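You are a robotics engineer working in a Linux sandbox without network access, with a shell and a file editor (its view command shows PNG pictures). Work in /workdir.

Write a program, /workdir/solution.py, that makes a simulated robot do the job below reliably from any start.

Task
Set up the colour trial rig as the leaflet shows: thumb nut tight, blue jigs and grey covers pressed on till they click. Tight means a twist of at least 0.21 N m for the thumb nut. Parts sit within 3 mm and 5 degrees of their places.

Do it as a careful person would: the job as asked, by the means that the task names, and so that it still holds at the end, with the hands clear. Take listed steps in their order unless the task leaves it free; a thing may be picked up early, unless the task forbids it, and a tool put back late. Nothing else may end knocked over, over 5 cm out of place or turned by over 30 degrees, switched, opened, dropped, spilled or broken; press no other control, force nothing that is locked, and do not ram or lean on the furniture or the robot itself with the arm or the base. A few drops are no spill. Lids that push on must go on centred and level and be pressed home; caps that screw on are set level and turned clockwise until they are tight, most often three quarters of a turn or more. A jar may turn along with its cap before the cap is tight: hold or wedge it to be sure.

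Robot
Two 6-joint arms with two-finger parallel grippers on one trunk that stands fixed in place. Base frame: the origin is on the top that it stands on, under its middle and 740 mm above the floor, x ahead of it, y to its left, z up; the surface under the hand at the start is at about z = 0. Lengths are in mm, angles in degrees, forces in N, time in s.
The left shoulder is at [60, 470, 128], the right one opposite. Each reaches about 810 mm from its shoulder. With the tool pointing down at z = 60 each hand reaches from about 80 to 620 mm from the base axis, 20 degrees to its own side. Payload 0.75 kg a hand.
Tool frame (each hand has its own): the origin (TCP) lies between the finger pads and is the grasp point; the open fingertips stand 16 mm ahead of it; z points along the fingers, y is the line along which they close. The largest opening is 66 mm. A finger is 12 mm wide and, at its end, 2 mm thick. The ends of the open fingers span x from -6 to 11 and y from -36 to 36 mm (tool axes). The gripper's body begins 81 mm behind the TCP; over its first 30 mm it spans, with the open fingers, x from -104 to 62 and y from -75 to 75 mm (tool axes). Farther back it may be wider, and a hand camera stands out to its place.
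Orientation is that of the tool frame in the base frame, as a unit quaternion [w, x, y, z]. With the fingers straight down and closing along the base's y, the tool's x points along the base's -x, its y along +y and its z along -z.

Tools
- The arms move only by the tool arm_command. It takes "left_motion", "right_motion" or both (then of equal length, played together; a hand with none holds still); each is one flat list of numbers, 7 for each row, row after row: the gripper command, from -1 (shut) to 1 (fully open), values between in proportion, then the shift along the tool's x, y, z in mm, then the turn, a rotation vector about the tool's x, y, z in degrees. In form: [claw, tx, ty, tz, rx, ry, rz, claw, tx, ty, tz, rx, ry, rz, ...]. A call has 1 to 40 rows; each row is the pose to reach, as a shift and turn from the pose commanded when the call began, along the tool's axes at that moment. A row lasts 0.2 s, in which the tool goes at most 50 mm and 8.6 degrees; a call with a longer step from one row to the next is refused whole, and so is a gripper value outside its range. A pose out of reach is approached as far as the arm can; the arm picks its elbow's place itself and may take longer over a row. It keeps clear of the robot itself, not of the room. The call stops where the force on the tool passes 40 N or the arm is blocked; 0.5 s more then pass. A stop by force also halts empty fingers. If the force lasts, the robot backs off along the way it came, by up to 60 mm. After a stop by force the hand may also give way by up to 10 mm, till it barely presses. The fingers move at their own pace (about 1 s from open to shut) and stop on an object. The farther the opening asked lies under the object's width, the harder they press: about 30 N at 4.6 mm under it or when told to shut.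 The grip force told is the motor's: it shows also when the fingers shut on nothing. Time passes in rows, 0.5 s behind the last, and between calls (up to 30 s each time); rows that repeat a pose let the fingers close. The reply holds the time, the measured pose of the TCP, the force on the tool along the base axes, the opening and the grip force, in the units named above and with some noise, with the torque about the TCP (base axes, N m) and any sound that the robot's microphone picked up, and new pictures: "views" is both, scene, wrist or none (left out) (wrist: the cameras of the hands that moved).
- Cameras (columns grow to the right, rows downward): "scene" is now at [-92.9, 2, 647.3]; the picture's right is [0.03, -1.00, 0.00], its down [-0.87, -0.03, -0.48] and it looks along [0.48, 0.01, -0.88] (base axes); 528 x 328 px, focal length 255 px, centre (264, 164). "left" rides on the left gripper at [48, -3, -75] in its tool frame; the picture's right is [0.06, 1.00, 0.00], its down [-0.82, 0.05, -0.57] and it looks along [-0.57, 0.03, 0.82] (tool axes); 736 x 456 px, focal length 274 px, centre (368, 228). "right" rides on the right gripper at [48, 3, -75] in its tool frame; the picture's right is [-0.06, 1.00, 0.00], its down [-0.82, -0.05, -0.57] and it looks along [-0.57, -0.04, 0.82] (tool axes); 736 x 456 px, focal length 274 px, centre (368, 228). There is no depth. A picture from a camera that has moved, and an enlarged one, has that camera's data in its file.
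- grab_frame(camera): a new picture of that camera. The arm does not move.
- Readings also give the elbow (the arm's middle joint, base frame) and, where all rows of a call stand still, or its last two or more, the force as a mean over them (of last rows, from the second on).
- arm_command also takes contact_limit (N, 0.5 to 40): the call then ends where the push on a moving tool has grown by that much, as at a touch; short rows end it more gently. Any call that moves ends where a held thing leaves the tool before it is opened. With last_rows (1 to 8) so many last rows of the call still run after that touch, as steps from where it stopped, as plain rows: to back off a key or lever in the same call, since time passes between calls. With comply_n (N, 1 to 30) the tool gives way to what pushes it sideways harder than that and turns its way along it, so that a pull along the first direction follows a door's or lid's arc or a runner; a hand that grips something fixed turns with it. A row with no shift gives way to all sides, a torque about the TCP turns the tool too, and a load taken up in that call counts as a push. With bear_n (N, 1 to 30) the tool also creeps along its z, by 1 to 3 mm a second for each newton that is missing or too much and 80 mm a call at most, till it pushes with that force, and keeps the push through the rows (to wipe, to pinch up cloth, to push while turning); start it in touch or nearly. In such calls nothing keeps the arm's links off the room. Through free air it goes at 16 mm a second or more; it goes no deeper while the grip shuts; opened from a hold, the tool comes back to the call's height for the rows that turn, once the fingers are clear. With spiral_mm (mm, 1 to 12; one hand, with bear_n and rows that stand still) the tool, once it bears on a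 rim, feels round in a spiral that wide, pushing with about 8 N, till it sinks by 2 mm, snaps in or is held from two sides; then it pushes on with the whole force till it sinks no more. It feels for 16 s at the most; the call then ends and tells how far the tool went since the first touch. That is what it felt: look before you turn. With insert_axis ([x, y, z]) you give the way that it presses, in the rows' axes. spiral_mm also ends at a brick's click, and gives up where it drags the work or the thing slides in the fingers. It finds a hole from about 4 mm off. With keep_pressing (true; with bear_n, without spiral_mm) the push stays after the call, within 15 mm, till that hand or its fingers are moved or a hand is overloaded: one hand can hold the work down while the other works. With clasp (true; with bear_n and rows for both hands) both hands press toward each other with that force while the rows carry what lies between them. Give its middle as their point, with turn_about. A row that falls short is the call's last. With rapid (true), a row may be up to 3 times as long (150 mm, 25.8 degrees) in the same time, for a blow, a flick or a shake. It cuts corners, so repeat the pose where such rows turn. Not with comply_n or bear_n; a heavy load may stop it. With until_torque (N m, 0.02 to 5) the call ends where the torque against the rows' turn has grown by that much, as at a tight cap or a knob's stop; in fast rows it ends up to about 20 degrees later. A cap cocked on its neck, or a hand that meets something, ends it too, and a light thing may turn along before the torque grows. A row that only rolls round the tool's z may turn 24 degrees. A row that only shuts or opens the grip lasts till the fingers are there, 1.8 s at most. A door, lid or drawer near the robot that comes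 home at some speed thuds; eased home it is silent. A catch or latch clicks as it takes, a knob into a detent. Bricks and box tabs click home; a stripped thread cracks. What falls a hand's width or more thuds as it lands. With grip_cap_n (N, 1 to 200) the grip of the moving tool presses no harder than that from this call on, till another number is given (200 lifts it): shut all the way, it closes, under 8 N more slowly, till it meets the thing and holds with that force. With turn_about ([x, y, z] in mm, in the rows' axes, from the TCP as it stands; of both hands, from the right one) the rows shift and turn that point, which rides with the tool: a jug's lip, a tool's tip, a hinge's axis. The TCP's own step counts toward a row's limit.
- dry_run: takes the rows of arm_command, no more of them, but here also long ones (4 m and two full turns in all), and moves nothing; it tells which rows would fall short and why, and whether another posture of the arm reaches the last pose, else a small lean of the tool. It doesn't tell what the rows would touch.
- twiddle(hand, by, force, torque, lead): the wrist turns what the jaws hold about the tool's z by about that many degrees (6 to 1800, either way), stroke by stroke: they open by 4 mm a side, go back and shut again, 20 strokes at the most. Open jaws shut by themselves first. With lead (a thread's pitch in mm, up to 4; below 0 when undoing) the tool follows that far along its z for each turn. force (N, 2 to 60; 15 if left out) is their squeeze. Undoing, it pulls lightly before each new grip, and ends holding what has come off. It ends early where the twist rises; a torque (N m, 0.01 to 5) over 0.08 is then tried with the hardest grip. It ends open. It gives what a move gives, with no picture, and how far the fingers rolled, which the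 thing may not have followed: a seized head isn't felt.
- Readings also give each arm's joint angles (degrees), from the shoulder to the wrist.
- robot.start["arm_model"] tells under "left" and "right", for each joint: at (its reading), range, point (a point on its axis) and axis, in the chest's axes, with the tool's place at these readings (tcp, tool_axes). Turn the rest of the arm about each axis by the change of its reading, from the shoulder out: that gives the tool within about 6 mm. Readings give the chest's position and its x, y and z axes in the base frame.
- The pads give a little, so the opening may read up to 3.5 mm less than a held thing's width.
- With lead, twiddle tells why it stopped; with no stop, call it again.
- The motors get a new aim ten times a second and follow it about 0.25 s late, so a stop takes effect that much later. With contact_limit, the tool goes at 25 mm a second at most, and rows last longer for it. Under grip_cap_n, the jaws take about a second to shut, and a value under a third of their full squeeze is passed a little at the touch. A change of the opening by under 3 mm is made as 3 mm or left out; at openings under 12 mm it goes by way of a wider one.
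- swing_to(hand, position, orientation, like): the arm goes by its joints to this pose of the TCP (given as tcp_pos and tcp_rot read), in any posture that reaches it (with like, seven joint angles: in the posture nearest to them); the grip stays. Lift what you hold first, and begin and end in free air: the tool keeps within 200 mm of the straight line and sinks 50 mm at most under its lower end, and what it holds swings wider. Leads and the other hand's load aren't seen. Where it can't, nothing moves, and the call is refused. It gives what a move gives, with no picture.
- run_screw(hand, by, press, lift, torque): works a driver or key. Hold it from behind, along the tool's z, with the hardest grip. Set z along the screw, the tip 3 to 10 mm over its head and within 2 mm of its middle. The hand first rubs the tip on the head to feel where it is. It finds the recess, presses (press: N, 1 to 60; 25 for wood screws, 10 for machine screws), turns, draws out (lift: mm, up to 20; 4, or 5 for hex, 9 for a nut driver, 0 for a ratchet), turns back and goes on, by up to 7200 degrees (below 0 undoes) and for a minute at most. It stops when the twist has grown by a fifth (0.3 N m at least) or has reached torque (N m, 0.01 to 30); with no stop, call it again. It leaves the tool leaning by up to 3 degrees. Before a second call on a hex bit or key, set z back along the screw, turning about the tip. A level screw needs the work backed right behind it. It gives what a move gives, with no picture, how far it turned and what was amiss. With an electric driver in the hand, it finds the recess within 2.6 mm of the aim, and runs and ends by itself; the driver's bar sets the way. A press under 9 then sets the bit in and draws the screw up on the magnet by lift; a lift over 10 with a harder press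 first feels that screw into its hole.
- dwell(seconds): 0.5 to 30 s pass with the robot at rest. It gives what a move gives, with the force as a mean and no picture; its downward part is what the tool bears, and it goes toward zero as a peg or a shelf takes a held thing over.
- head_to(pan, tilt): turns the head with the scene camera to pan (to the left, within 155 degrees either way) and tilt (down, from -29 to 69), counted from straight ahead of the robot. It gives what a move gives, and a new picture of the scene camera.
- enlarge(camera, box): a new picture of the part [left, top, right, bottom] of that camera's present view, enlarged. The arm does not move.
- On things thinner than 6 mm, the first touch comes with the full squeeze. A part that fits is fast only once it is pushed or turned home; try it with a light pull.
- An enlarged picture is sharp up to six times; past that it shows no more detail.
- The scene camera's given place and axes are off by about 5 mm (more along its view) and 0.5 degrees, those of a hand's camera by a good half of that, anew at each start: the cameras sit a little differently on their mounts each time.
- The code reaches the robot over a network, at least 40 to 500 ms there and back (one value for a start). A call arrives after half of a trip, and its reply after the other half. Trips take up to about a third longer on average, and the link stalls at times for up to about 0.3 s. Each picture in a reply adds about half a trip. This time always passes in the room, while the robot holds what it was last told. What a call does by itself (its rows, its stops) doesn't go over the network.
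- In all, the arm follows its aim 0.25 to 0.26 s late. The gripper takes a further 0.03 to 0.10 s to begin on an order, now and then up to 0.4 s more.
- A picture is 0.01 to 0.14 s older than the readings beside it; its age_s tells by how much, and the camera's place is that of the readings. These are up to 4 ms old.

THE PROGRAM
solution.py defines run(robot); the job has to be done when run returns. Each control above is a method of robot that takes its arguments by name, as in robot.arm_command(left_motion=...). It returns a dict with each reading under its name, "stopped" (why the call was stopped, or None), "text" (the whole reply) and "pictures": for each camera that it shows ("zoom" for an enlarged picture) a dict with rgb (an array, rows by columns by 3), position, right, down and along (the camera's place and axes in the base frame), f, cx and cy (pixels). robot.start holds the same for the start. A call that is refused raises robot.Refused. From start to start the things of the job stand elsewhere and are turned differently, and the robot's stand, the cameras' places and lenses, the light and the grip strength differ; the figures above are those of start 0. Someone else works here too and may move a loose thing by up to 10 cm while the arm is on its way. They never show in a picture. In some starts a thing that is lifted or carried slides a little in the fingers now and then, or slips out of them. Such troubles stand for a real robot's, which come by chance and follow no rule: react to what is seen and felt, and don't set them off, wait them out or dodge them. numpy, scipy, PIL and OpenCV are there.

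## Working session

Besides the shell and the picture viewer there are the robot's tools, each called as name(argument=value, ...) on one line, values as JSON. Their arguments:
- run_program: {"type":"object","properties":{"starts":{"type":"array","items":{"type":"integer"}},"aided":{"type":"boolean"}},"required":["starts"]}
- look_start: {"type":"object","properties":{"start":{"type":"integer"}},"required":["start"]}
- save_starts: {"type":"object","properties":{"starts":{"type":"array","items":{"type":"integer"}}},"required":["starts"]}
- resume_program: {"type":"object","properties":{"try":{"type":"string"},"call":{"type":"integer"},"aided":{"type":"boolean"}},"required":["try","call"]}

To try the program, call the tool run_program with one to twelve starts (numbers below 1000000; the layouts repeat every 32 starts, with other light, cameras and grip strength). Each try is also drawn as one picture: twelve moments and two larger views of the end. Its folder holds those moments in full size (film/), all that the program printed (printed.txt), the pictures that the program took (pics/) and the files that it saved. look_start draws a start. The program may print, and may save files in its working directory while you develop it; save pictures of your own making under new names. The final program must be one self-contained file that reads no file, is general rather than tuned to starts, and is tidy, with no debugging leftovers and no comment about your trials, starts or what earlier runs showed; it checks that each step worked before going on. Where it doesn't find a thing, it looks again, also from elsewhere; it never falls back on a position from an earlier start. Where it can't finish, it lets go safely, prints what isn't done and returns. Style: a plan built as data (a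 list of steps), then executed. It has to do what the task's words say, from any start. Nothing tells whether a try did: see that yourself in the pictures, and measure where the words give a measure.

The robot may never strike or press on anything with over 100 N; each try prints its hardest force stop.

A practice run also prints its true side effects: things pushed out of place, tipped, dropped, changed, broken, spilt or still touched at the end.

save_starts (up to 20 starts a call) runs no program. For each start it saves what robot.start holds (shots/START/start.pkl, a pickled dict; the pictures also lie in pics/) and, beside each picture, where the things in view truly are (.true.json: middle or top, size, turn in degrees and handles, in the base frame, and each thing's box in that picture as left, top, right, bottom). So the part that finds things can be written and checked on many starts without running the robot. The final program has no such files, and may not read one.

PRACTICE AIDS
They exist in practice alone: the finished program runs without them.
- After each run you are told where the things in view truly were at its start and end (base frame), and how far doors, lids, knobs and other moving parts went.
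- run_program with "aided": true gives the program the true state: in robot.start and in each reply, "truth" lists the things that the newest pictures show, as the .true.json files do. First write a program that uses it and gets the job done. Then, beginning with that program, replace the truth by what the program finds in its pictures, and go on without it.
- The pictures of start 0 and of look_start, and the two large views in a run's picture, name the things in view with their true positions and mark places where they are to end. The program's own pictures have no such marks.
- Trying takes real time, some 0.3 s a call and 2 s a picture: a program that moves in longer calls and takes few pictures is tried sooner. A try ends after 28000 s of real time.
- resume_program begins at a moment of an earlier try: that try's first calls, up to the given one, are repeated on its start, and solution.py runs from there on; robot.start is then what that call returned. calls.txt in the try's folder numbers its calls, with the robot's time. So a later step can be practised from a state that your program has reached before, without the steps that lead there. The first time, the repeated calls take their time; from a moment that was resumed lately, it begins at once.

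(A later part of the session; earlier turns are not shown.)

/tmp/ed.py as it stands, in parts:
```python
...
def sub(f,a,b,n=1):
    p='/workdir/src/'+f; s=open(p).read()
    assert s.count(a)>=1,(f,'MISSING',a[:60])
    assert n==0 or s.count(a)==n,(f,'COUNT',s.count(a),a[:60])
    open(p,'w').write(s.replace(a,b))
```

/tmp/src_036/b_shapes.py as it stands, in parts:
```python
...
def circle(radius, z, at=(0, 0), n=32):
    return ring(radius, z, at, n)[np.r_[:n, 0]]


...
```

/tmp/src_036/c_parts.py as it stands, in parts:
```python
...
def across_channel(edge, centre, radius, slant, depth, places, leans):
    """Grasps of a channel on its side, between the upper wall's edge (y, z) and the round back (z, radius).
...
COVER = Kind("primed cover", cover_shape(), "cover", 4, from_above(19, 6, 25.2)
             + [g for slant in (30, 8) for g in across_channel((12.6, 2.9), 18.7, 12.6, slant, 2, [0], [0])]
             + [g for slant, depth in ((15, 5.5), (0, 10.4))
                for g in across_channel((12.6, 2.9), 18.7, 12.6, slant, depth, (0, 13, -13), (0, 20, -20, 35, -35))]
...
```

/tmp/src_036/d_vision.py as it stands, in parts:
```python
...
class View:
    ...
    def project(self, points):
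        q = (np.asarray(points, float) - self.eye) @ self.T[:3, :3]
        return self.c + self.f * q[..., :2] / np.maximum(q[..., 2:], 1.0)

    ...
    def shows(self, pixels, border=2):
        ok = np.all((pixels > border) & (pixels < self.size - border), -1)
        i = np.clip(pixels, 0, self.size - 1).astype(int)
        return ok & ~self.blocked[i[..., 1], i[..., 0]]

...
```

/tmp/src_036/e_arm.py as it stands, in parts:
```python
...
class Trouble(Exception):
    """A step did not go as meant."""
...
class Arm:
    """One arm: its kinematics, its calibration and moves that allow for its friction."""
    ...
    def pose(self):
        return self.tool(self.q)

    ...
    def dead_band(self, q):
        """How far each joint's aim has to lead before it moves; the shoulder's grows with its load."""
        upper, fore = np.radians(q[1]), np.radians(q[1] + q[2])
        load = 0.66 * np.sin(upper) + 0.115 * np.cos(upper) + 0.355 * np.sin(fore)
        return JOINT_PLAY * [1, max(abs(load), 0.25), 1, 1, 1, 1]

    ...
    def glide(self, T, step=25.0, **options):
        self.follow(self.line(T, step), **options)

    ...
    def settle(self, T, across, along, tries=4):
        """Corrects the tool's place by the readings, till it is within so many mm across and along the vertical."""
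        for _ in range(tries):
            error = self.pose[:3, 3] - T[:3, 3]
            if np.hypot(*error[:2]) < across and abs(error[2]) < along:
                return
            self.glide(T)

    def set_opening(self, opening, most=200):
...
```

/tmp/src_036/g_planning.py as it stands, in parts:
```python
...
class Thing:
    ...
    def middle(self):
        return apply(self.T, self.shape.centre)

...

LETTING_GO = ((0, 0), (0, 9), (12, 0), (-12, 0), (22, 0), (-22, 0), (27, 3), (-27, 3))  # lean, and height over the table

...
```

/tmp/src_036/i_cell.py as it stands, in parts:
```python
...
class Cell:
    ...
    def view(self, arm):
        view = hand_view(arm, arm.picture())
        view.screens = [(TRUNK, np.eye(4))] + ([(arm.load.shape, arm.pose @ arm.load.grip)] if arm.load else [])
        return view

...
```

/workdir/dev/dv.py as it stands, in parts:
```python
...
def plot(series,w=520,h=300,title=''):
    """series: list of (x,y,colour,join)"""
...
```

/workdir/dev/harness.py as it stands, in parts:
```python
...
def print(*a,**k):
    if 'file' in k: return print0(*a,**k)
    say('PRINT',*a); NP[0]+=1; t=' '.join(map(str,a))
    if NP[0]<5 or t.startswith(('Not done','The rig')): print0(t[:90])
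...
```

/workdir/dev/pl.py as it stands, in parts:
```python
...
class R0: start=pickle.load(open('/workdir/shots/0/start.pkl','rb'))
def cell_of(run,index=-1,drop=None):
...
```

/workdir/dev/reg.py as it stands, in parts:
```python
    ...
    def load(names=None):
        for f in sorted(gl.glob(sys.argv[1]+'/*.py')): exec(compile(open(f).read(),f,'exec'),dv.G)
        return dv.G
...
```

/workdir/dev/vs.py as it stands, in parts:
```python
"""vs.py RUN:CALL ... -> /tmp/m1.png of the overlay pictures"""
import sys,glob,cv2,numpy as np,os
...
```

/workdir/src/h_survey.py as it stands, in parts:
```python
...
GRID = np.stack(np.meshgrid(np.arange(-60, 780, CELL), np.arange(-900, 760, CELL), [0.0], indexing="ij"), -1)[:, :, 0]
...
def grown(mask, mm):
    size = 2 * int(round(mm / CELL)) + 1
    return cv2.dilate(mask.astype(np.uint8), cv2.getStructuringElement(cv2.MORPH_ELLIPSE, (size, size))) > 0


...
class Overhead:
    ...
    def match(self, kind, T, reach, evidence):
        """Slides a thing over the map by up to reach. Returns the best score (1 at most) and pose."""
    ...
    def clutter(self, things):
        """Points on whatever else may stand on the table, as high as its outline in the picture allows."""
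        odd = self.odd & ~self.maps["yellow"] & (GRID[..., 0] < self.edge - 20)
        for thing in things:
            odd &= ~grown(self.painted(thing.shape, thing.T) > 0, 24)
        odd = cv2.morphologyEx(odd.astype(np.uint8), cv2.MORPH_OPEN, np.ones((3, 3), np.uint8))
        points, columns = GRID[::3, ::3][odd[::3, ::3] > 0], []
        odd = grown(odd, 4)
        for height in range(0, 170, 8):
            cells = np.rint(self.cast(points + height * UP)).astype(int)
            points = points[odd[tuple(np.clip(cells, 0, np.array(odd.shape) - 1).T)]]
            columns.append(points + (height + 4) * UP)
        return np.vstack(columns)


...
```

```bash
cd /workdir; awk -F'[][]' '$2>=385 && $2<=440' runs/036_start34/trace.txt | cut -c1-200 | grep -v stock | head -90
```

```text
[385]   r n=16 to [ 429.4 -284.3   70.7] err [ 1.   0.6 -0.7] 0.3deg F [2. 1. 3.] Mz 0.01 w 25.8 
[387]   r n=3 to [ 425.4 -293.2   60.8] err [0.7 1.4 0.7] 0.3deg F [11.  5. -2.] Mz -0.03 w 25.8 
[388]   r n=5 to [ 409.5 -301.6   31.9] err [-0.4  0.   1.1] 0.3deg F [10.  4. -2.] Mz 0.00 w 25.8 
[389]   r n=5 to [ 403. -305.   20.] err [-0.6 -0.4 -0.2] 0.2deg F [3. 1. 2.] Mz 0.02 w 25.8 
[390]   open 0.0 -> 10.7  31N moved [-0.2 -0.1 -0.3]
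[391]  grip 0.96 n=70 change [ 0.3  0.3 -1.3  0.3 -1.8 -0.2]
[392]   r n=6 to [ 402.2 -305.5   64.5] err [1.3 0.6 0.2] 0.2deg F [ 0.  0. -5.] Mz -0.01 w 10.7 
[393]   r n=28 to [378.   57.2 178.5] err [-1.9 -0.2 -1.3] 0.7deg F [ 1. -0.  4.] Mz 0.16 w 10.7 
[394]  grip 0.94 n=69 change [-0.  -0.   0.3 -0.1 -0.3  0.2]
[394]  drift [-0.59  0.68 -0.28 -0.01 -0.05 -0.03]
[395]   r n=5 to [377.4  58.9 155.5] err [-0.  -0.1 -1.2] 0.3deg F [2. 2. 3.] Mz 0.17 w 10.7 
[396]  grip 0.94 n=68 change [ 0.  -0.1  0.  -0.2 -0.2  0.1]
[396]  drift [-0.73  0.72 -0.42  0.01  0.   -0.16]
[397]   r n=1 to [377.3  58.7 155.4] err [ 1.  -0.2 -1.8] 0.5deg F [9. 9. 0.] Mz 0.16 w 10.7 
[398]   r n=1 to [377.3  58.7 151.4] err [-0.2  0.2  0.2] 0.4deg F [1. 1. 2.] Mz 0.18 w 10.7 
[399]   r n=6 to [377.3  58.7 140.4] err [-0.   0.2 -0.1] 0.2deg F [2. 1. 3.] Mz 0.18 w 10.7 
[400]   r n=7 to [377.3  58.7 117.4] err [-0.1  0.3  2.1] 0.2deg F [ 2. -0.  4.] Mz 0.18 w 10.7 
[401]   open 26.3 -> 26.7  0N moved [-0.1 -0.8 -2.9]
[402]   r n=7 to [389.7  14.  155.2] err [ 0.9  0.1 -0.3] 0.2deg F [ 8.  8. -1.] Mz -0.16 w 26.7 
[403]  drift [-0.04  0.09  0.01  0.24 -0.   -0.03]
[403]  sight far left jig 0.95 n=110  (375.2 65.1 81.0 | tilt 0.6 yaw -164.7) moved [-0.6  0.8  0.5]
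[403] INSPECT far left jig h 1.5 yaw -164.7 [([380.0, 63.0, 131.0], -166.0, 0)]
[403] STEP turn_round far left jig cpu 66
[404]  drift [ 0.22  0.06  0.01  0.2  -0.01  0.02]
[404]  sight far left jig 0.94 n=110  (375.2 65.3 80.9 | tilt 0.6 yaw -164.8) moved [-0.7  0.9  0.4]
[404] INSPECT far left jig h 1.4 yaw -164.8 [([380.0, 63.0, 131.0], -166.0, 0)]
[405]   r n=23 to [ 200. -520.  300.] err [-0.6 -2.6 -3. ] 0.2deg F [ 3. -1.  3.] Mz 0.02 w 26.7 
[406]   l n=26 to [388.8  68.9 240.5] err [-1.7 -0.3  0.2] 0.5deg F [-7.  9. -5.] Mz -0.01 w 34.5 
[407]  drift [ 2.41 -1.46  1.98 -0.07 -0.11 -0.04]
[407]  sight far left jig 0.84 n=123  (377.1 63.4 82.4 | tilt 0.2 yaw -164.7) moved [-0.8 -0.5  0.1]
[408]   l n=3 to [389.8  67.  230.6] err [-0.3  0.7  4.9] 0.5deg F [ 2. -4.  0.] Mz -0.01 w 34.5 
[409]   l n=3 to [389.8  67.  230.6] err [ 0.8 -1.4 -5.6] 0.7deg F [-1.  2.  0.] Mz -0.02 w 34.5 
[410]   l n=3 to [389.8  67.  230.6] err [0.1 0.2 1. ] 0.6deg F [  8. -12.   4.] Mz 0.03 w 34.5 
[411]   l n=5 to [389.8  67.  196.6] err [0.7 0.6 0. ] 0.2deg F [  9. -12.   4.] Mz 0.01 w 34.5 
[412]   l n=5 to [389.8  67.  182.6] err [-0.5 -0.2  1.1] 0.1deg F [  9. -11.   4.] Mz 0.00 w 34.5 
[413]   l n=1 to [389.8  67.  182.6] err [-0.2  0.2  1.1] 0.1deg F [ 4. -5. -0.] Mz -0.02 w 34.5 
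[414]   l n=1 to [389.8  67.  182.6] err [ 0.2  0.6 -5.7] 0.4deg F [-1.  1. -1.] Mz 0.03 w 34.5 
[415]   l n=3 to [389.8  67.  182.6] err [0.2 0.4 9.6] 0.5deg F [-2.  2. -3.] Mz 0.02 w 34.5 
[416]   open 0.0 -> 10.1  13N moved [0.1 0.1 0.8]
[416] TROUBLE the far left jig was missed @ [('turn_round', 2263), ('take_hold', 2245)]
[416] PRINT Could not turn the far left jig: the far left jig was missed.
[418]   open 10.0 -> 9.9  0N moved [-0.2 -0.  -0.1]
[419]   l n=5 to [390.3  67.4 216.2] err [ 0.3 -0.3 -1.1] 0.1deg F [-8.  9. -5.] Mz 0.06 w 9.9 
[420]   l n=26 to [200. 520. 300.] err [ 0.2  0.7 -1.6] 0.4deg F [3. 1. 3.] Mz 0.01 w 9.9 
[433] STEP turn_round far left jig cpu 74
[434]   l n=22 to [335.6  92.  225.4] err [-1.2 -1.5 -0. ] 0.3deg F [-3.  4. -1.] Mz -0.01 w 65.8 
[435]  drift [ 0.25 -0.29  1.01 -0.21 -0.1  -0.11]
[435]  sight far left jig 0.78 n=128  (375.6 64.9 80.8 | tilt 0.5 yaw -165.7) moved [-0.  -0.3 -0.4]
[435] INSPECT far left jig h 0.4 yaw -165.6 [([380.0, 63.0, 131.0], -166.0, 0)]
[436]   l n=21 to [388.9  68.7 240.5] err [-1.  -0.2 -1.1] 0.2deg F [ 3. -2.  3.] Mz 0.01 w 33.9 
[437]  drift [ 2.81 -2.15  2.43 -0.08 -0.15 -0.05]
[437]  sight far left jig 0.84 n=122  (377.2 63.2 82.8 | tilt 0.3 yaw -165.5) moved [-1.  0.  0.]
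[438]   l n=3 to [389.9  66.8 231.1] err [-1.2  1.5  7.8] 0.6deg F [-4.  5. -4.] Mz -0.02 w 33.9 
[439]   l n=3 to [389.9  66.8 231.1] err [ 1.1 -1.9 -7.8] 0.8deg F [-6.  8. -4.] Mz -0.06 w 33.9 
[440]   l n=3 to [389.9  66.8 231.1] err [-0.7  0.6  0.3] 0.1deg F [  9. -12.   5.] Mz -0.02 w 33.9 
```

```bash
cd /workdir; cat dev/n1.py | head -30; cat > /tmp/q1.py <<'E'
import sys; sys.path.insert(0,'/workdir/dev')
from pl import *
M=pickle.load(open('/workdir/runs/036_start34/mot.pkl','rb'))
a=Arm(R0,'left')
for m in M:
    if 405<=m['call']<=446 and 'goal' in m and m['arm']=='left':
        print(m['call'],m['n'],'lead',m['lead'].round(1),'err',(m['j']-m['goal']).round(2),'moved',(m['j']-m['j0']).round(2),'db',a.dead_band(m['goal']).round(2)[1],'q',m['goal'].round(0), 'step',m['step'][:3,3].round(1))
E
python3 /tmp/q1.py
```

```text
import sys; sys.path.insert(0,'/workdir/dev')
from dv import *; globals().update(load())
def views(run,calls=None):
    out=[]
    for d in pickle.load(open('/workdir/runs/%s/log.pkl'%run,'rb')):
        if calls is not None and d['call'] not in calls: continue
        v=View(dict(rgb=cv2.imdecode(d['jpg'],1),f=d['f'],cx=d['c'][0],cy=d['c'][1]),d['T']); v.d=d
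        if 'tool' in d:
            class A: pose=d['tool']; mount=inv(d['tool'])@d['T']; width=d['width']; calibrated=True
            v.blocked=hand_view(A,dict(rgb=v.rgb,f=v.f,cx=v.c[0],cy=v.c[1])).blocked
        out.append(v)
    return out
KINDS={k.name:k for k in PARTS+FIXTURES}
def things_of(d,seats=None):
    out=[]
    for n,T,seat,m,c in d['things']:
        t=Thing(KINDS[n],T,m); t.seen_close=c; out.append(t)
        if seat: t.seat=next((x for x in seats or [] if x.name==seat),seat)
    return out
def mapim(flat):
    im=np.zeros(GRID.shape[:2]+(3,),'u1'); im[flat.open]=(60,60,60)
    for tag,c in dict(table=(0,90,0),steel=(255,255,255),black=(0,0,200),cover=(200,150,200),jig=(255,120,0),yellow=(255,255,0)).items(): im[flat.maps[tag]]=c
    return im
np.set_printoptions(precision=2,suppress=True,linewidth=170)
if __name__=='__main__':
    np.set_printoptions(precision=2,suppress=True)
    V=views('023_start0')[1:4]; g=inv(NUT.grasps[0].T); ims=[]
    for r in (14.8,14.4,14.2,14.0):
        sh=Shape([turned([(r,0),(r,15.2)],'brass')],[circle(4.4,15.2),circle(r-.1,15.2)])
        for v in V:
406 27 lead [ 1.   1.  -1.   0.3  1.  -1. ] err [ 0.04 -1.48  2.78  0.33 -1.58  0.43] moved [ 71.28  78.96 -84.12   0.78   5.18 -93.09] db 0.93 q [  51.   42.   21.    1.  113. -111.] step [-152.2 -473.9   59. ]
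408 4 lead [ 1. -1.  1. -1. -1. -1.] err [-0.09 -0.04 -0.93  0.19  0.58 -0.28] moved [ 0.05 -0.69  2.38 -0.52 -1.94 -0.58] db 0.93 q [  51.   40.   28.    1.  109. -110.] step [ 0.8 -0.5 -3.8]
409 4 lead [ 1.  1.  1. -1. -1.  1.] err [ 0.13  1.   -0.71 -0.29  0.37 -0.19] moved [ 0.22  1.04  0.21 -0.48 -0.21  0.09] db 0.93 q [  51.   40.   28.    1.  109. -110.] step [ 0.8  1.9 19.9]
410 4 lead [-1. -1.  1.  1. -1.  1.] err [ 0.05 -0.76  1.21 -0.18 -0.91  0.4 ] moved [-0.09 -1.77  1.93  0.1  -1.29  0.59] db 0.93 q [  51.   40.   28.    1.  109. -110.] step [  0.2  -3.8 -19.8]
411 6 lead [-0.6 -1.   1.   1.  -1.  -1. ] err [-0.18 -0.15  0.27  0.2  -0.24 -0.2 ] moved [-0.22 -3.94 14.08  0.39 -9.8  -0.6 ] db 0.91 q [  51.   36.   43.    1.   98. -110.] step [-0.9 -1.9 34.5]
412 6 lead [ 1. -1.  1. -1. -1.  1.] err [ 0.05  0.04 -0.29  0.01  0.28 -0.08] moved [ 0.23 -0.62  3.58 -0.19 -2.81  0.11] db 0.9 q [  51.   35.   47.    1.   95. -110.] step [-1.2 -0.4 14. ]
413 2 lead [-1.  -1.   1.  -0.2 -1.   1. ] err [ 0.04 -0.03 -0.16 -0.1   0.2   0.12] moved [-0.02 -0.07  0.14 -0.11 -0.08  0.2 ] db 0.9 q [  51.   35.   47.    1.   95. -110.] step [ 2.1 -0.8  0.5]
414 2 lead [-0.9  0.7  1.   1.  -1.  -1. ] err [-0.06  0.04  1.03  0.   -0.7   0.12] moved [-0.1   0.07  1.19  0.1  -0.9   0.  ] db 0.9 q [  51.   35.   47.    1.   95. -110.] step [-0.1  0.6 14.9]
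415 4 lead [ 1. -1. -1. -0.  1. -1.] err [-0.05 -0.14 -1.61  0.02  1.25 -0.18] moved [ 0.01 -0.18 -2.64  0.01  1.96 -0.3 ] db 0.9 q [  51.   35.   47.    1.   95. -110.] step [ -1.4   2.  -18.7]
420 27 lead [-1. -1.  1. -0.  1.  1.] err [-0.24  0.04  0.31 -0.   -0.26  0.14] moved [-71.49 -73.8   70.19  -0.01   5.04  93.78] db 0.28 q [-20. -38. 109.   1. 106. -17.] step [ -28.  -489.8 -126.6]
434 23 lead [ 1.  1. -1. -1. -1.  1.] err [ 0.32  0.06 -0.06 -0.22 -0.05  0.17] moved [ 77.78  50.28 -33.56  -6.51 -29.2   47.7 ] db 0.67 q [57. 12. 76. -6. 76. 31.] step [ -97.3 -450.9   65.8]
436 22 lead [-1.  1. -1.  1.  1. -1.] err [ 0.05 -0.81  1.76  0.15 -0.94 -0.01] moved [  -6.35   29.49  -52.58    7.04   35.63 -142.09] db 0.93 q [  51.   42.   21.    1.  113. -111.] step [-58.5   7.9   5.4]
438 4 lead [ 1. -1.  1. -1. -1.  1.] err [ 0.03 -0.43 -0.81 -0.1   0.66 -0.  ] moved [ 0.17 -1.63  3.19 -0.63 -2.3   0.1 ] db 0.93 q [  51.   40.   27.    1.  109. -111.] step [-1.6  0.1 -4.7]
439 4 lead [-0.8  1.   1.   1.  -1.   0. ] err [ 0.04  1.19 -0.61  0.01  0.24 -0.1 ] moved [ 0.    1.62  0.2   0.11 -0.41 -0.1 ] db 0.93 q [  51.   40.   27.    1.  109. -111.] step [ 2.3  2.1 21.1]
440 4 lead [-0.9 -1.   1.  -0.1 -1.   1. ] err [ 0.02 -0.66  1.18  0.   -0.61  0.  ] moved [-0.02 -1.85  1.79 -0.   -0.85  0.1 ] db 0.93 q [  51.   40.   27.    1.  109. -111.] step [ -1.2  -3.6 -20.7]
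441 6 lead [-0.2 -1.   1.  -0.  -1.  -0. ] err [ 0.04 -0.41  0.59  0.02 -0.39  0.11] moved [  0.02  -4.45  14.74   0.02 -10.41   0.11] db 0.91 q [  51.   36.   42.    1.   98. -111.] step [-0.9 -1.1 34.4]
442 6 lead [-0.5 -1.   1.  -0.2 -1.  -1. ] err [-0.03 -0.15 -0.59  0.03  0.54 -0.09] moved [-0.07 -0.58  3.    0.01 -2.41 -0.2 ] db 0.9 q [  51.   35.   46.    1.   95. -111.] step [ 0.5 -0.6 14.3]
443 4 lead [ 0.7  1.   1.  -0.6 -1.   1. ] err [-0.02  0.57  0.27  0.03  0.01 -0.09] moved [ 0.01  0.72  0.86 -0.   -0.53 -0.  ] db 0.9 q [  51.   35.   46.    1.   95. -111.] step [-0.8  0.9 18.9]
444 4 lead [ 0.5 -1.  -1.  -0.6 -0.1  1. ] err [ 0.03 -0.14 -0.19 -0.07 -0.27 -0.08] moved [ 0.05 -0.7  -0.46 -0.1  -0.28  0.01] db 0.9 q [  51.   35.   46.    1.   95. -111.] step [  0.3   1.  -23.7]
445 2 lead [-0.7  1.   1.   1.   1.   1. ] err [ 0.04  0.11  0.32  0.13 -0.23  0.31] moved [0.01 0.25 0.52 0.2  0.04 0.39] db 0.9 q [  51.   35.   46.    1.   95. -111.] step [-0.3 -3.3 21.8]
```

```bash
cd /workdir; cat > /tmp/q2.py <<'E'
import re,glob,numpy as np
pat=re.compile(r'\[(\d+)\]\s+([lr]) n=(\d+) to \[(.*?)\] err \[(.*?)\] (\S+)deg F \[(.*?)\] Mz \S+ w (\S+) ?(.*)')
for f in sorted(glob.glob('/workdir/runs/03[3-6]_*/trace.txt')):
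    last=None
    for l in open(f):
        m=pat.match(l)
        if not m:
            if 'open' in l: last=None
            continue
        g,e,F=[np.array(m[i].split(),float) for i in (4,5,7)]
        if last and not m[9].strip() and np.linalg.norm(g-last[0])<0.2 and np.linalg.norm(e)>3.5:
            n=np.linalg.norm(e); same=np.linalg.norm(e-last[1])/n
            if same<0.6: print(f.split('/')[-2],m[1],'err %.1f change %.2f F along %.0f |F| %.0f'%(n,same,F@e/n,np.linalg.norm(F)), e)
        last=(g,e)
E
python3 /tmp/q2.py | head -70
```

```text
033_start11 175 err 8.2 change 0.15 F along 16 |F| 16 [ 0.8 -2.1  7.9]
033_start11 176 err 7.9 change 0.04 F along 13 |F| 14 [ 0.7 -2.1  7.6]
033_start11 177 err 7.9 change 0.03 F along 14 |F| 16 [ 0.7 -2.3  7.5]
033_start12 133 err 10.1 change 0.01 F along 31 |F| 31 [ 1.3 -4.3  9. ]
033_start12 134 err 10.2 change 0.01 F along 31 |F| 32 [ 1.3 -4.4  9.1]
033_start12 135 err 10.2 change 0.02 F along 5 |F| 5 [ 1.1 -4.4  9.1]
033_start12 175 err 11.0 change 0.01 F along 25 |F| 27 [-1.6 -5.7  9.3]
033_start12 176 err 10.9 change 0.02 F along 34 |F| 38 [-1.4 -5.7  9.2]
033_start12 177 err 10.9 change 0.02 F along 4 |F| 4 [-1.4 -5.5  9.3]
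033_start12 200 err 10.8 change 0.00 F along 28 |F| 31 [5.6 1.8 9.1]
033_start12 201 err 10.9 change 0.03 F along 1 |F| 2 [5.5 1.5 9.3]
033_start12 286 err 9.9 change 0.01 F along 23 |F| 23 [ 2.1 -3.   9.2]
033_start12 287 err 9.9 change 0.01 F along 26 |F| 26 [ 2.1 -2.9  9.2]
033_start12 288 err 9.8 change 0.01 F along 30 |F| 32 [ 2.  -2.8  9.2]
033_start12 329 err 10.7 change 0.14 F along 26 |F| 33 [ 5.2 -1.3  9.3]
033_start12 330 err 10.8 change 0.04 F along 28 |F| 39 [ 5.3 -1.7  9.3]
033_start12 331 err 11.2 change 0.04 F along 2 |F| 3 [ 5.3 -2.1  9.6]
036_start42 671 err 11.7 change 0.23 F along 15 |F| 16 [ 3.6  0.7 11.1]
036_start42 672 err 11.8 change 0.10 F along 15 |F| 15 [ 2.6  1.3 11.4]
036_start42 673 err 12.1 change 0.04 F along 1 |F| 2 [ 2.7  1.  11.8]
036_start43 385 err 4.3 change 0.22 F along -1 |F| 7 [0.4 0.7 4.2]
036_start48 755 err 7.0 change 0.05 F along 19 |F| 22 [ 2.4 -2.8  6. ]
036_start48 756 err 7.2 change 0.08 F along 24 |F| 27 [ 2.  -3.2  6.1]
036_start48 757 err 7.3 change 0.06 F along 23 |F| 29 [ 1.7 -3.5  6.2]
```

```bash
cd /workdir; cat > /tmp/e1.py <<'E'
import sys; sys.path.insert(0,'/tmp')
from ed import sub
sub('c_parts.py',"""             + [g for slant in (30, 8) for g in across_channel((12.6, 2.9), 18.7, 12.6, slant, 2, [0], [0])]
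""","""             + across_channel((12.6, 2.9), 18.7, 12.6, 30, 2, [0], [0])
""")
sub('g_planning.py',"(22, 0), (-22, 0), (27, 3), (-27, 3))","(22, 0), (-22, 0))")
sub('h_survey.py',"""        odd = grown(odd, 4)
        for height in range(0, 170, 8):""","""        odd = grown(odd, 4) | ~self.open
        for height in range(0, 290, 8):""")
sub('e_arm.py',"""        for _ in range(tries):
            error = self.pose[:3, 3] - T[:3, 3]
            if np.hypot(*error[:2]) < across and abs(error[2]) < along:
                return
            self.glide(T)
""","""        last = np.inf
        for attempt in range(tries + 4):
            error = self.pose[:3, 3] - T[:3, 3]
            slack = 0 if attempt < tries else 2
            if np.hypot(*error[:2]) < across + slack and abs(error[2]) < along + slack:
                return
            if np.linalg.norm(error) > max(5, 3 * np.linalg.norm(error - last)):
                break
            last = error
            self.glide(T)
        raise Trouble("the %s hand does not get to its place" % self.name)
""")
E
python3 /tmp/e1.py; python3 dev/build.py all dev/harness.py
cat > /tmp/q3.py <<'E'
import sys; sys.path.insert(0,'/workdir/dev')
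from pl import *
import matplotlib; matplotlib.use('Agg'); import matplotlib.pyplot as plt
fig,ax=plt.subplots(2,3,figsize=(15,9))
for a,r in zip(ax.ravel(),['036_start42','036_start43','036_start44','036_start33','036_start47','036_start49']):
    c=cell_of(r,1); P=c.clutter; P=P[np.argsort(P[:,2])]
    s=a.scatter(-P[:,1],P[:,0],c=P[:,2],s=4,vmin=0,vmax=290,cmap='jet'); a.set_title('%s n=%d'%(r,len(P))); a.set_aspect('equal')
    for t in c.things: a.plot(-t.middle[1],t.middle[0],'k+')
    a.set_xlim(-760,900); a.set_ylim(-60,780)
plt.tight_layout(); plt.savefig('/tmp/m1.png',dpi=80)
E
python3 /tmp/q3.py
```

```text
2532 linesTraceback (most recent call last):
  File "/tmp/q3.py", line 3, in <module>
    import matplotlib; matplotlib.use('Agg'); import matplotlib.pyplot as plt
    ^^^^^^^^^^^^^^^^^
ModuleNotFoundError: No module named 'matplotlib'
```

```bash
cd /workdir; cat > /tmp/q3.py <<'E'
import sys; sys.path.insert(0,'/workdir/dev')
from pl import *
ims=[]
for r in sys.argv[1:]:
    c=cell_of(r,1); P=c.clutter; P=P[np.argsort(P[:,2])]
    im=np.full((280,554,3),255,'u1'); px=lambda p:(int((760-p[1])/3),int((780-p[0])/3))
    cols=cv2.applyColorMap((P[:,2]/290*255).clip(0,255).astype('u1')[:,None],cv2.COLORMAP_JET)[:,0]
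    for p,k in zip(P,cols): cv2.circle(im,px(p),1,tuple(map(int,k)),-1)
    for t in c.things: cv2.drawMarker(im,px(t.middle),(0,0,0),0,6)
    cv2.putText(im,'%s n=%d'%(r,len(P)),(5,270),0,0.5,(0,0,0)); ims.append(im)
cv2.imwrite('/tmp/m1.png',np.vstack([np.hstack(ims[i:i+2]) for i in range(0,len(ims),2)]))
E
python3 /tmp/q3.py 036_start42 036_start43 036_start44 036_start33 036_start47 036_start49
```

```text
(no output)
```

View /tmp/m1.png

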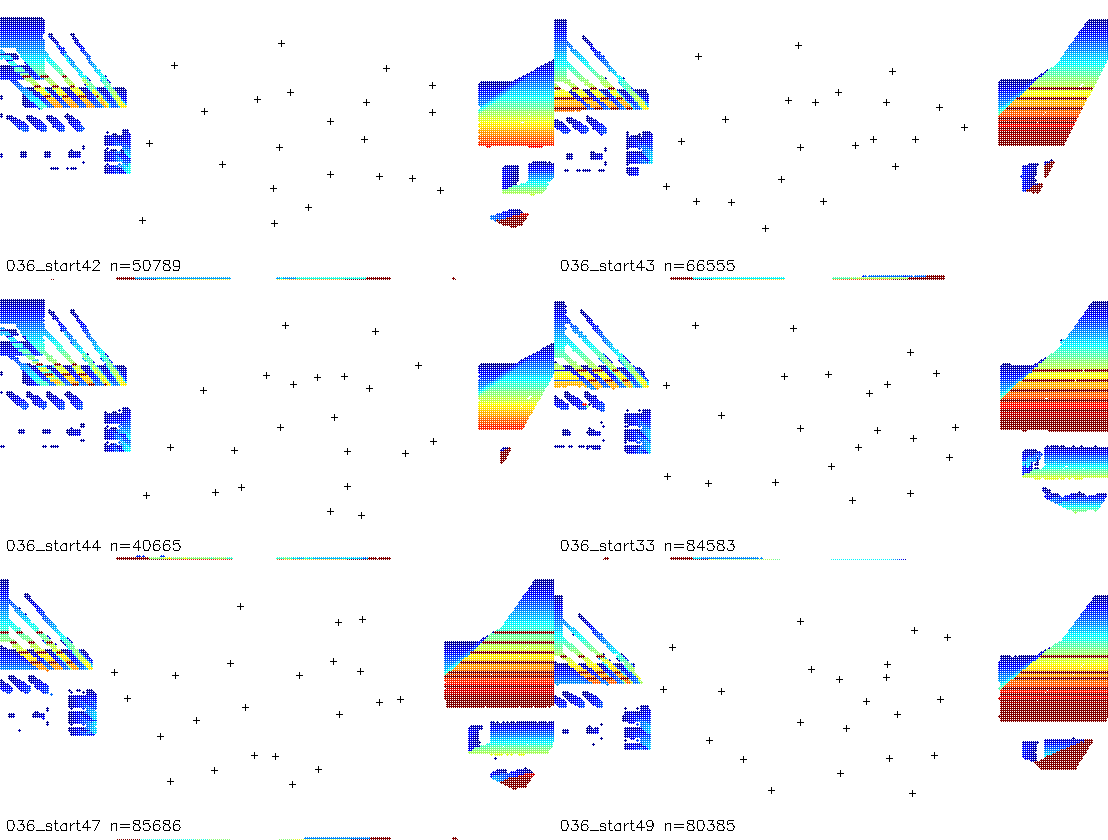

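```bash
cd /workdir; cat > /tmp/e1.py <<'E'
import sys; sys.path.insert(0,'/tmp')
from ed import sub
sub('h_survey.py',"""        odd = self.odd & ~self.maps["yellow"] & (GRID[..., 0] < self.edge - 20)
""","""        beyond = (GRID[..., 0] > self.edge - 20) | ~self.view.shows(self.view.project(GRID))
        odd = self.odd & ~self.maps["yellow"] & ~beyond
""")
sub('h_survey.py',"grown(odd, 4) | ~self.open","grown(odd, 4) | beyond")
E
python3 /tmp/e1.py; python3 dev/build.py all dev/harness.py; python3 /tmp/q3.py 036_start42 036_start43 036_start44 036_start33 036_start47 036_start49; cat src/d_vision.py | head -80
```

```text
2533 lines
# --------------------------------------------------------------------------
# Pictures, and fitting shapes to their edges
# --------------------------------------------------------------------------


def camera_pose(picture):
    axes = np.c_[picture["right"], picture["down"], picture["along"]]
    return pose(Rotation.from_matrix(axes).as_matrix(), picture["position"])


class View:
    """A picture with the pose T of its camera; screens are (shape, pose) pairs that hide things."""

    def __init__(self, picture, T):
        self.rgb = np.ascontiguousarray(picture["rgb"][..., :3])
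        self.f, self.c = float(picture["f"]), np.array([picture["cx"], picture["cy"]], float)
        self.size = np.array(self.rgb.shape[1::-1])
        self.T = T
        self.blocked = np.zeros(self.rgb.shape[:2], bool)
        self.screens = []
        self.smooth = cv2.GaussianBlur(self.rgb.astype(np.float32), (0, 0), 0.8)
        self.level = cv2.GaussianBlur(self.smooth.mean(2), (0, 0), 6) + 20

    @property
    def eye(self):
        return self.T[:3, 3]

    def project(self, points):
        q = (np.asarray(points, float) - self.eye) @ self.T[:3, :3]
        return self.c + self.f * q[..., :2] / np.maximum(q[..., 2:], 1.0)

    def depth(self, points):
        return (np.asarray(points, float) - self.eye) @ self.T[:3, 2]

    def rays(self, pixels):
        d = (np.asarray(pixels, float) - self.c) / self.f
        return unit(np.concatenate([d, np.ones_like(d[..., :1])], -1) @ self.T[:3, :3].T)

    def on_level(self, pixels, z):
        d = self.rays(pixels)
        return self.eye + d * ((z - self.eye[2]) / np.minimum(d[..., 2:], -1e-3))

    def shows(self, pixels, border=2):
        ok = np.all((pixels > border) & (pixels < self.size - border), -1)
        i = np.clip(pixels, 0, self.size - 1).astype(int)
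        return ok & ~self.blocked[i[..., 1], i[..., 0]]

    def sample(self, image, pixels):
        p = np.asarray(pixels, np.float32) - 0.5
        grid = p.reshape(-1, p.shape[-2], 2) if p.ndim > 2 else p[None]
        out = cv2.remap(image, grid, None, cv2.INTER_LINEAR, borderMode=cv2.BORDER_REPLICATE)
        return out.reshape(p.shape[:-1] + image.shape[2:])


def colour_of(rgb):
    """Logarithmic brightness, red over green and blue over green."""
    r, g, b = cv2.split(np.log(cv2.GaussianBlur(rgb.astype(np.float32), (0, 0), 0.8) + 14))
    return cv2.merge([(r + g + b) / 3, r - g, b - g])


def outline(shape, T, view, spacing, others=()):
    """Points of the shape's visible edges (its own frame), their normals in the picture,
    and the materials on their inner and outer sides."""
    eye = apply(inv(T), view.eye)
    loops = []
    for solid in shape.solids:
        world = apply(T, solid.points)
        if view.depth(world).min() > 8:
            order = cv2.convexHull(view.project(world).astype(np.float32), returnPoints=False)[:, 0]
            loops.append((solid.points[np.r_[order, order[0]]], solid))
    loops += [(curve, None) for curve in shape.curves if view.depth(apply(T, curve)).min() > 8]
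    points, normals, owners = [], [], []
    for line, solid in loops:
        uv = view.project(apply(T, line))
        run = np.r_[0, np.cumsum(np.linalg.norm(np.diff(uv, axis=0), axis=1))]
        at = np.arange(spacing / 2, min(run[-1], 4000), spacing)
        k = np.clip(np.searchsorted(run, at) - 1, 0, len(line) - 2)
        part = ((at - run[k]) / np.maximum(run[k + 1] - run[k], 1e-9))[:, None]
        along = unit(uv[k + 1] - uv[k])
        points.append(line[k] * (1 - part) + line[k + 1] * part)
```

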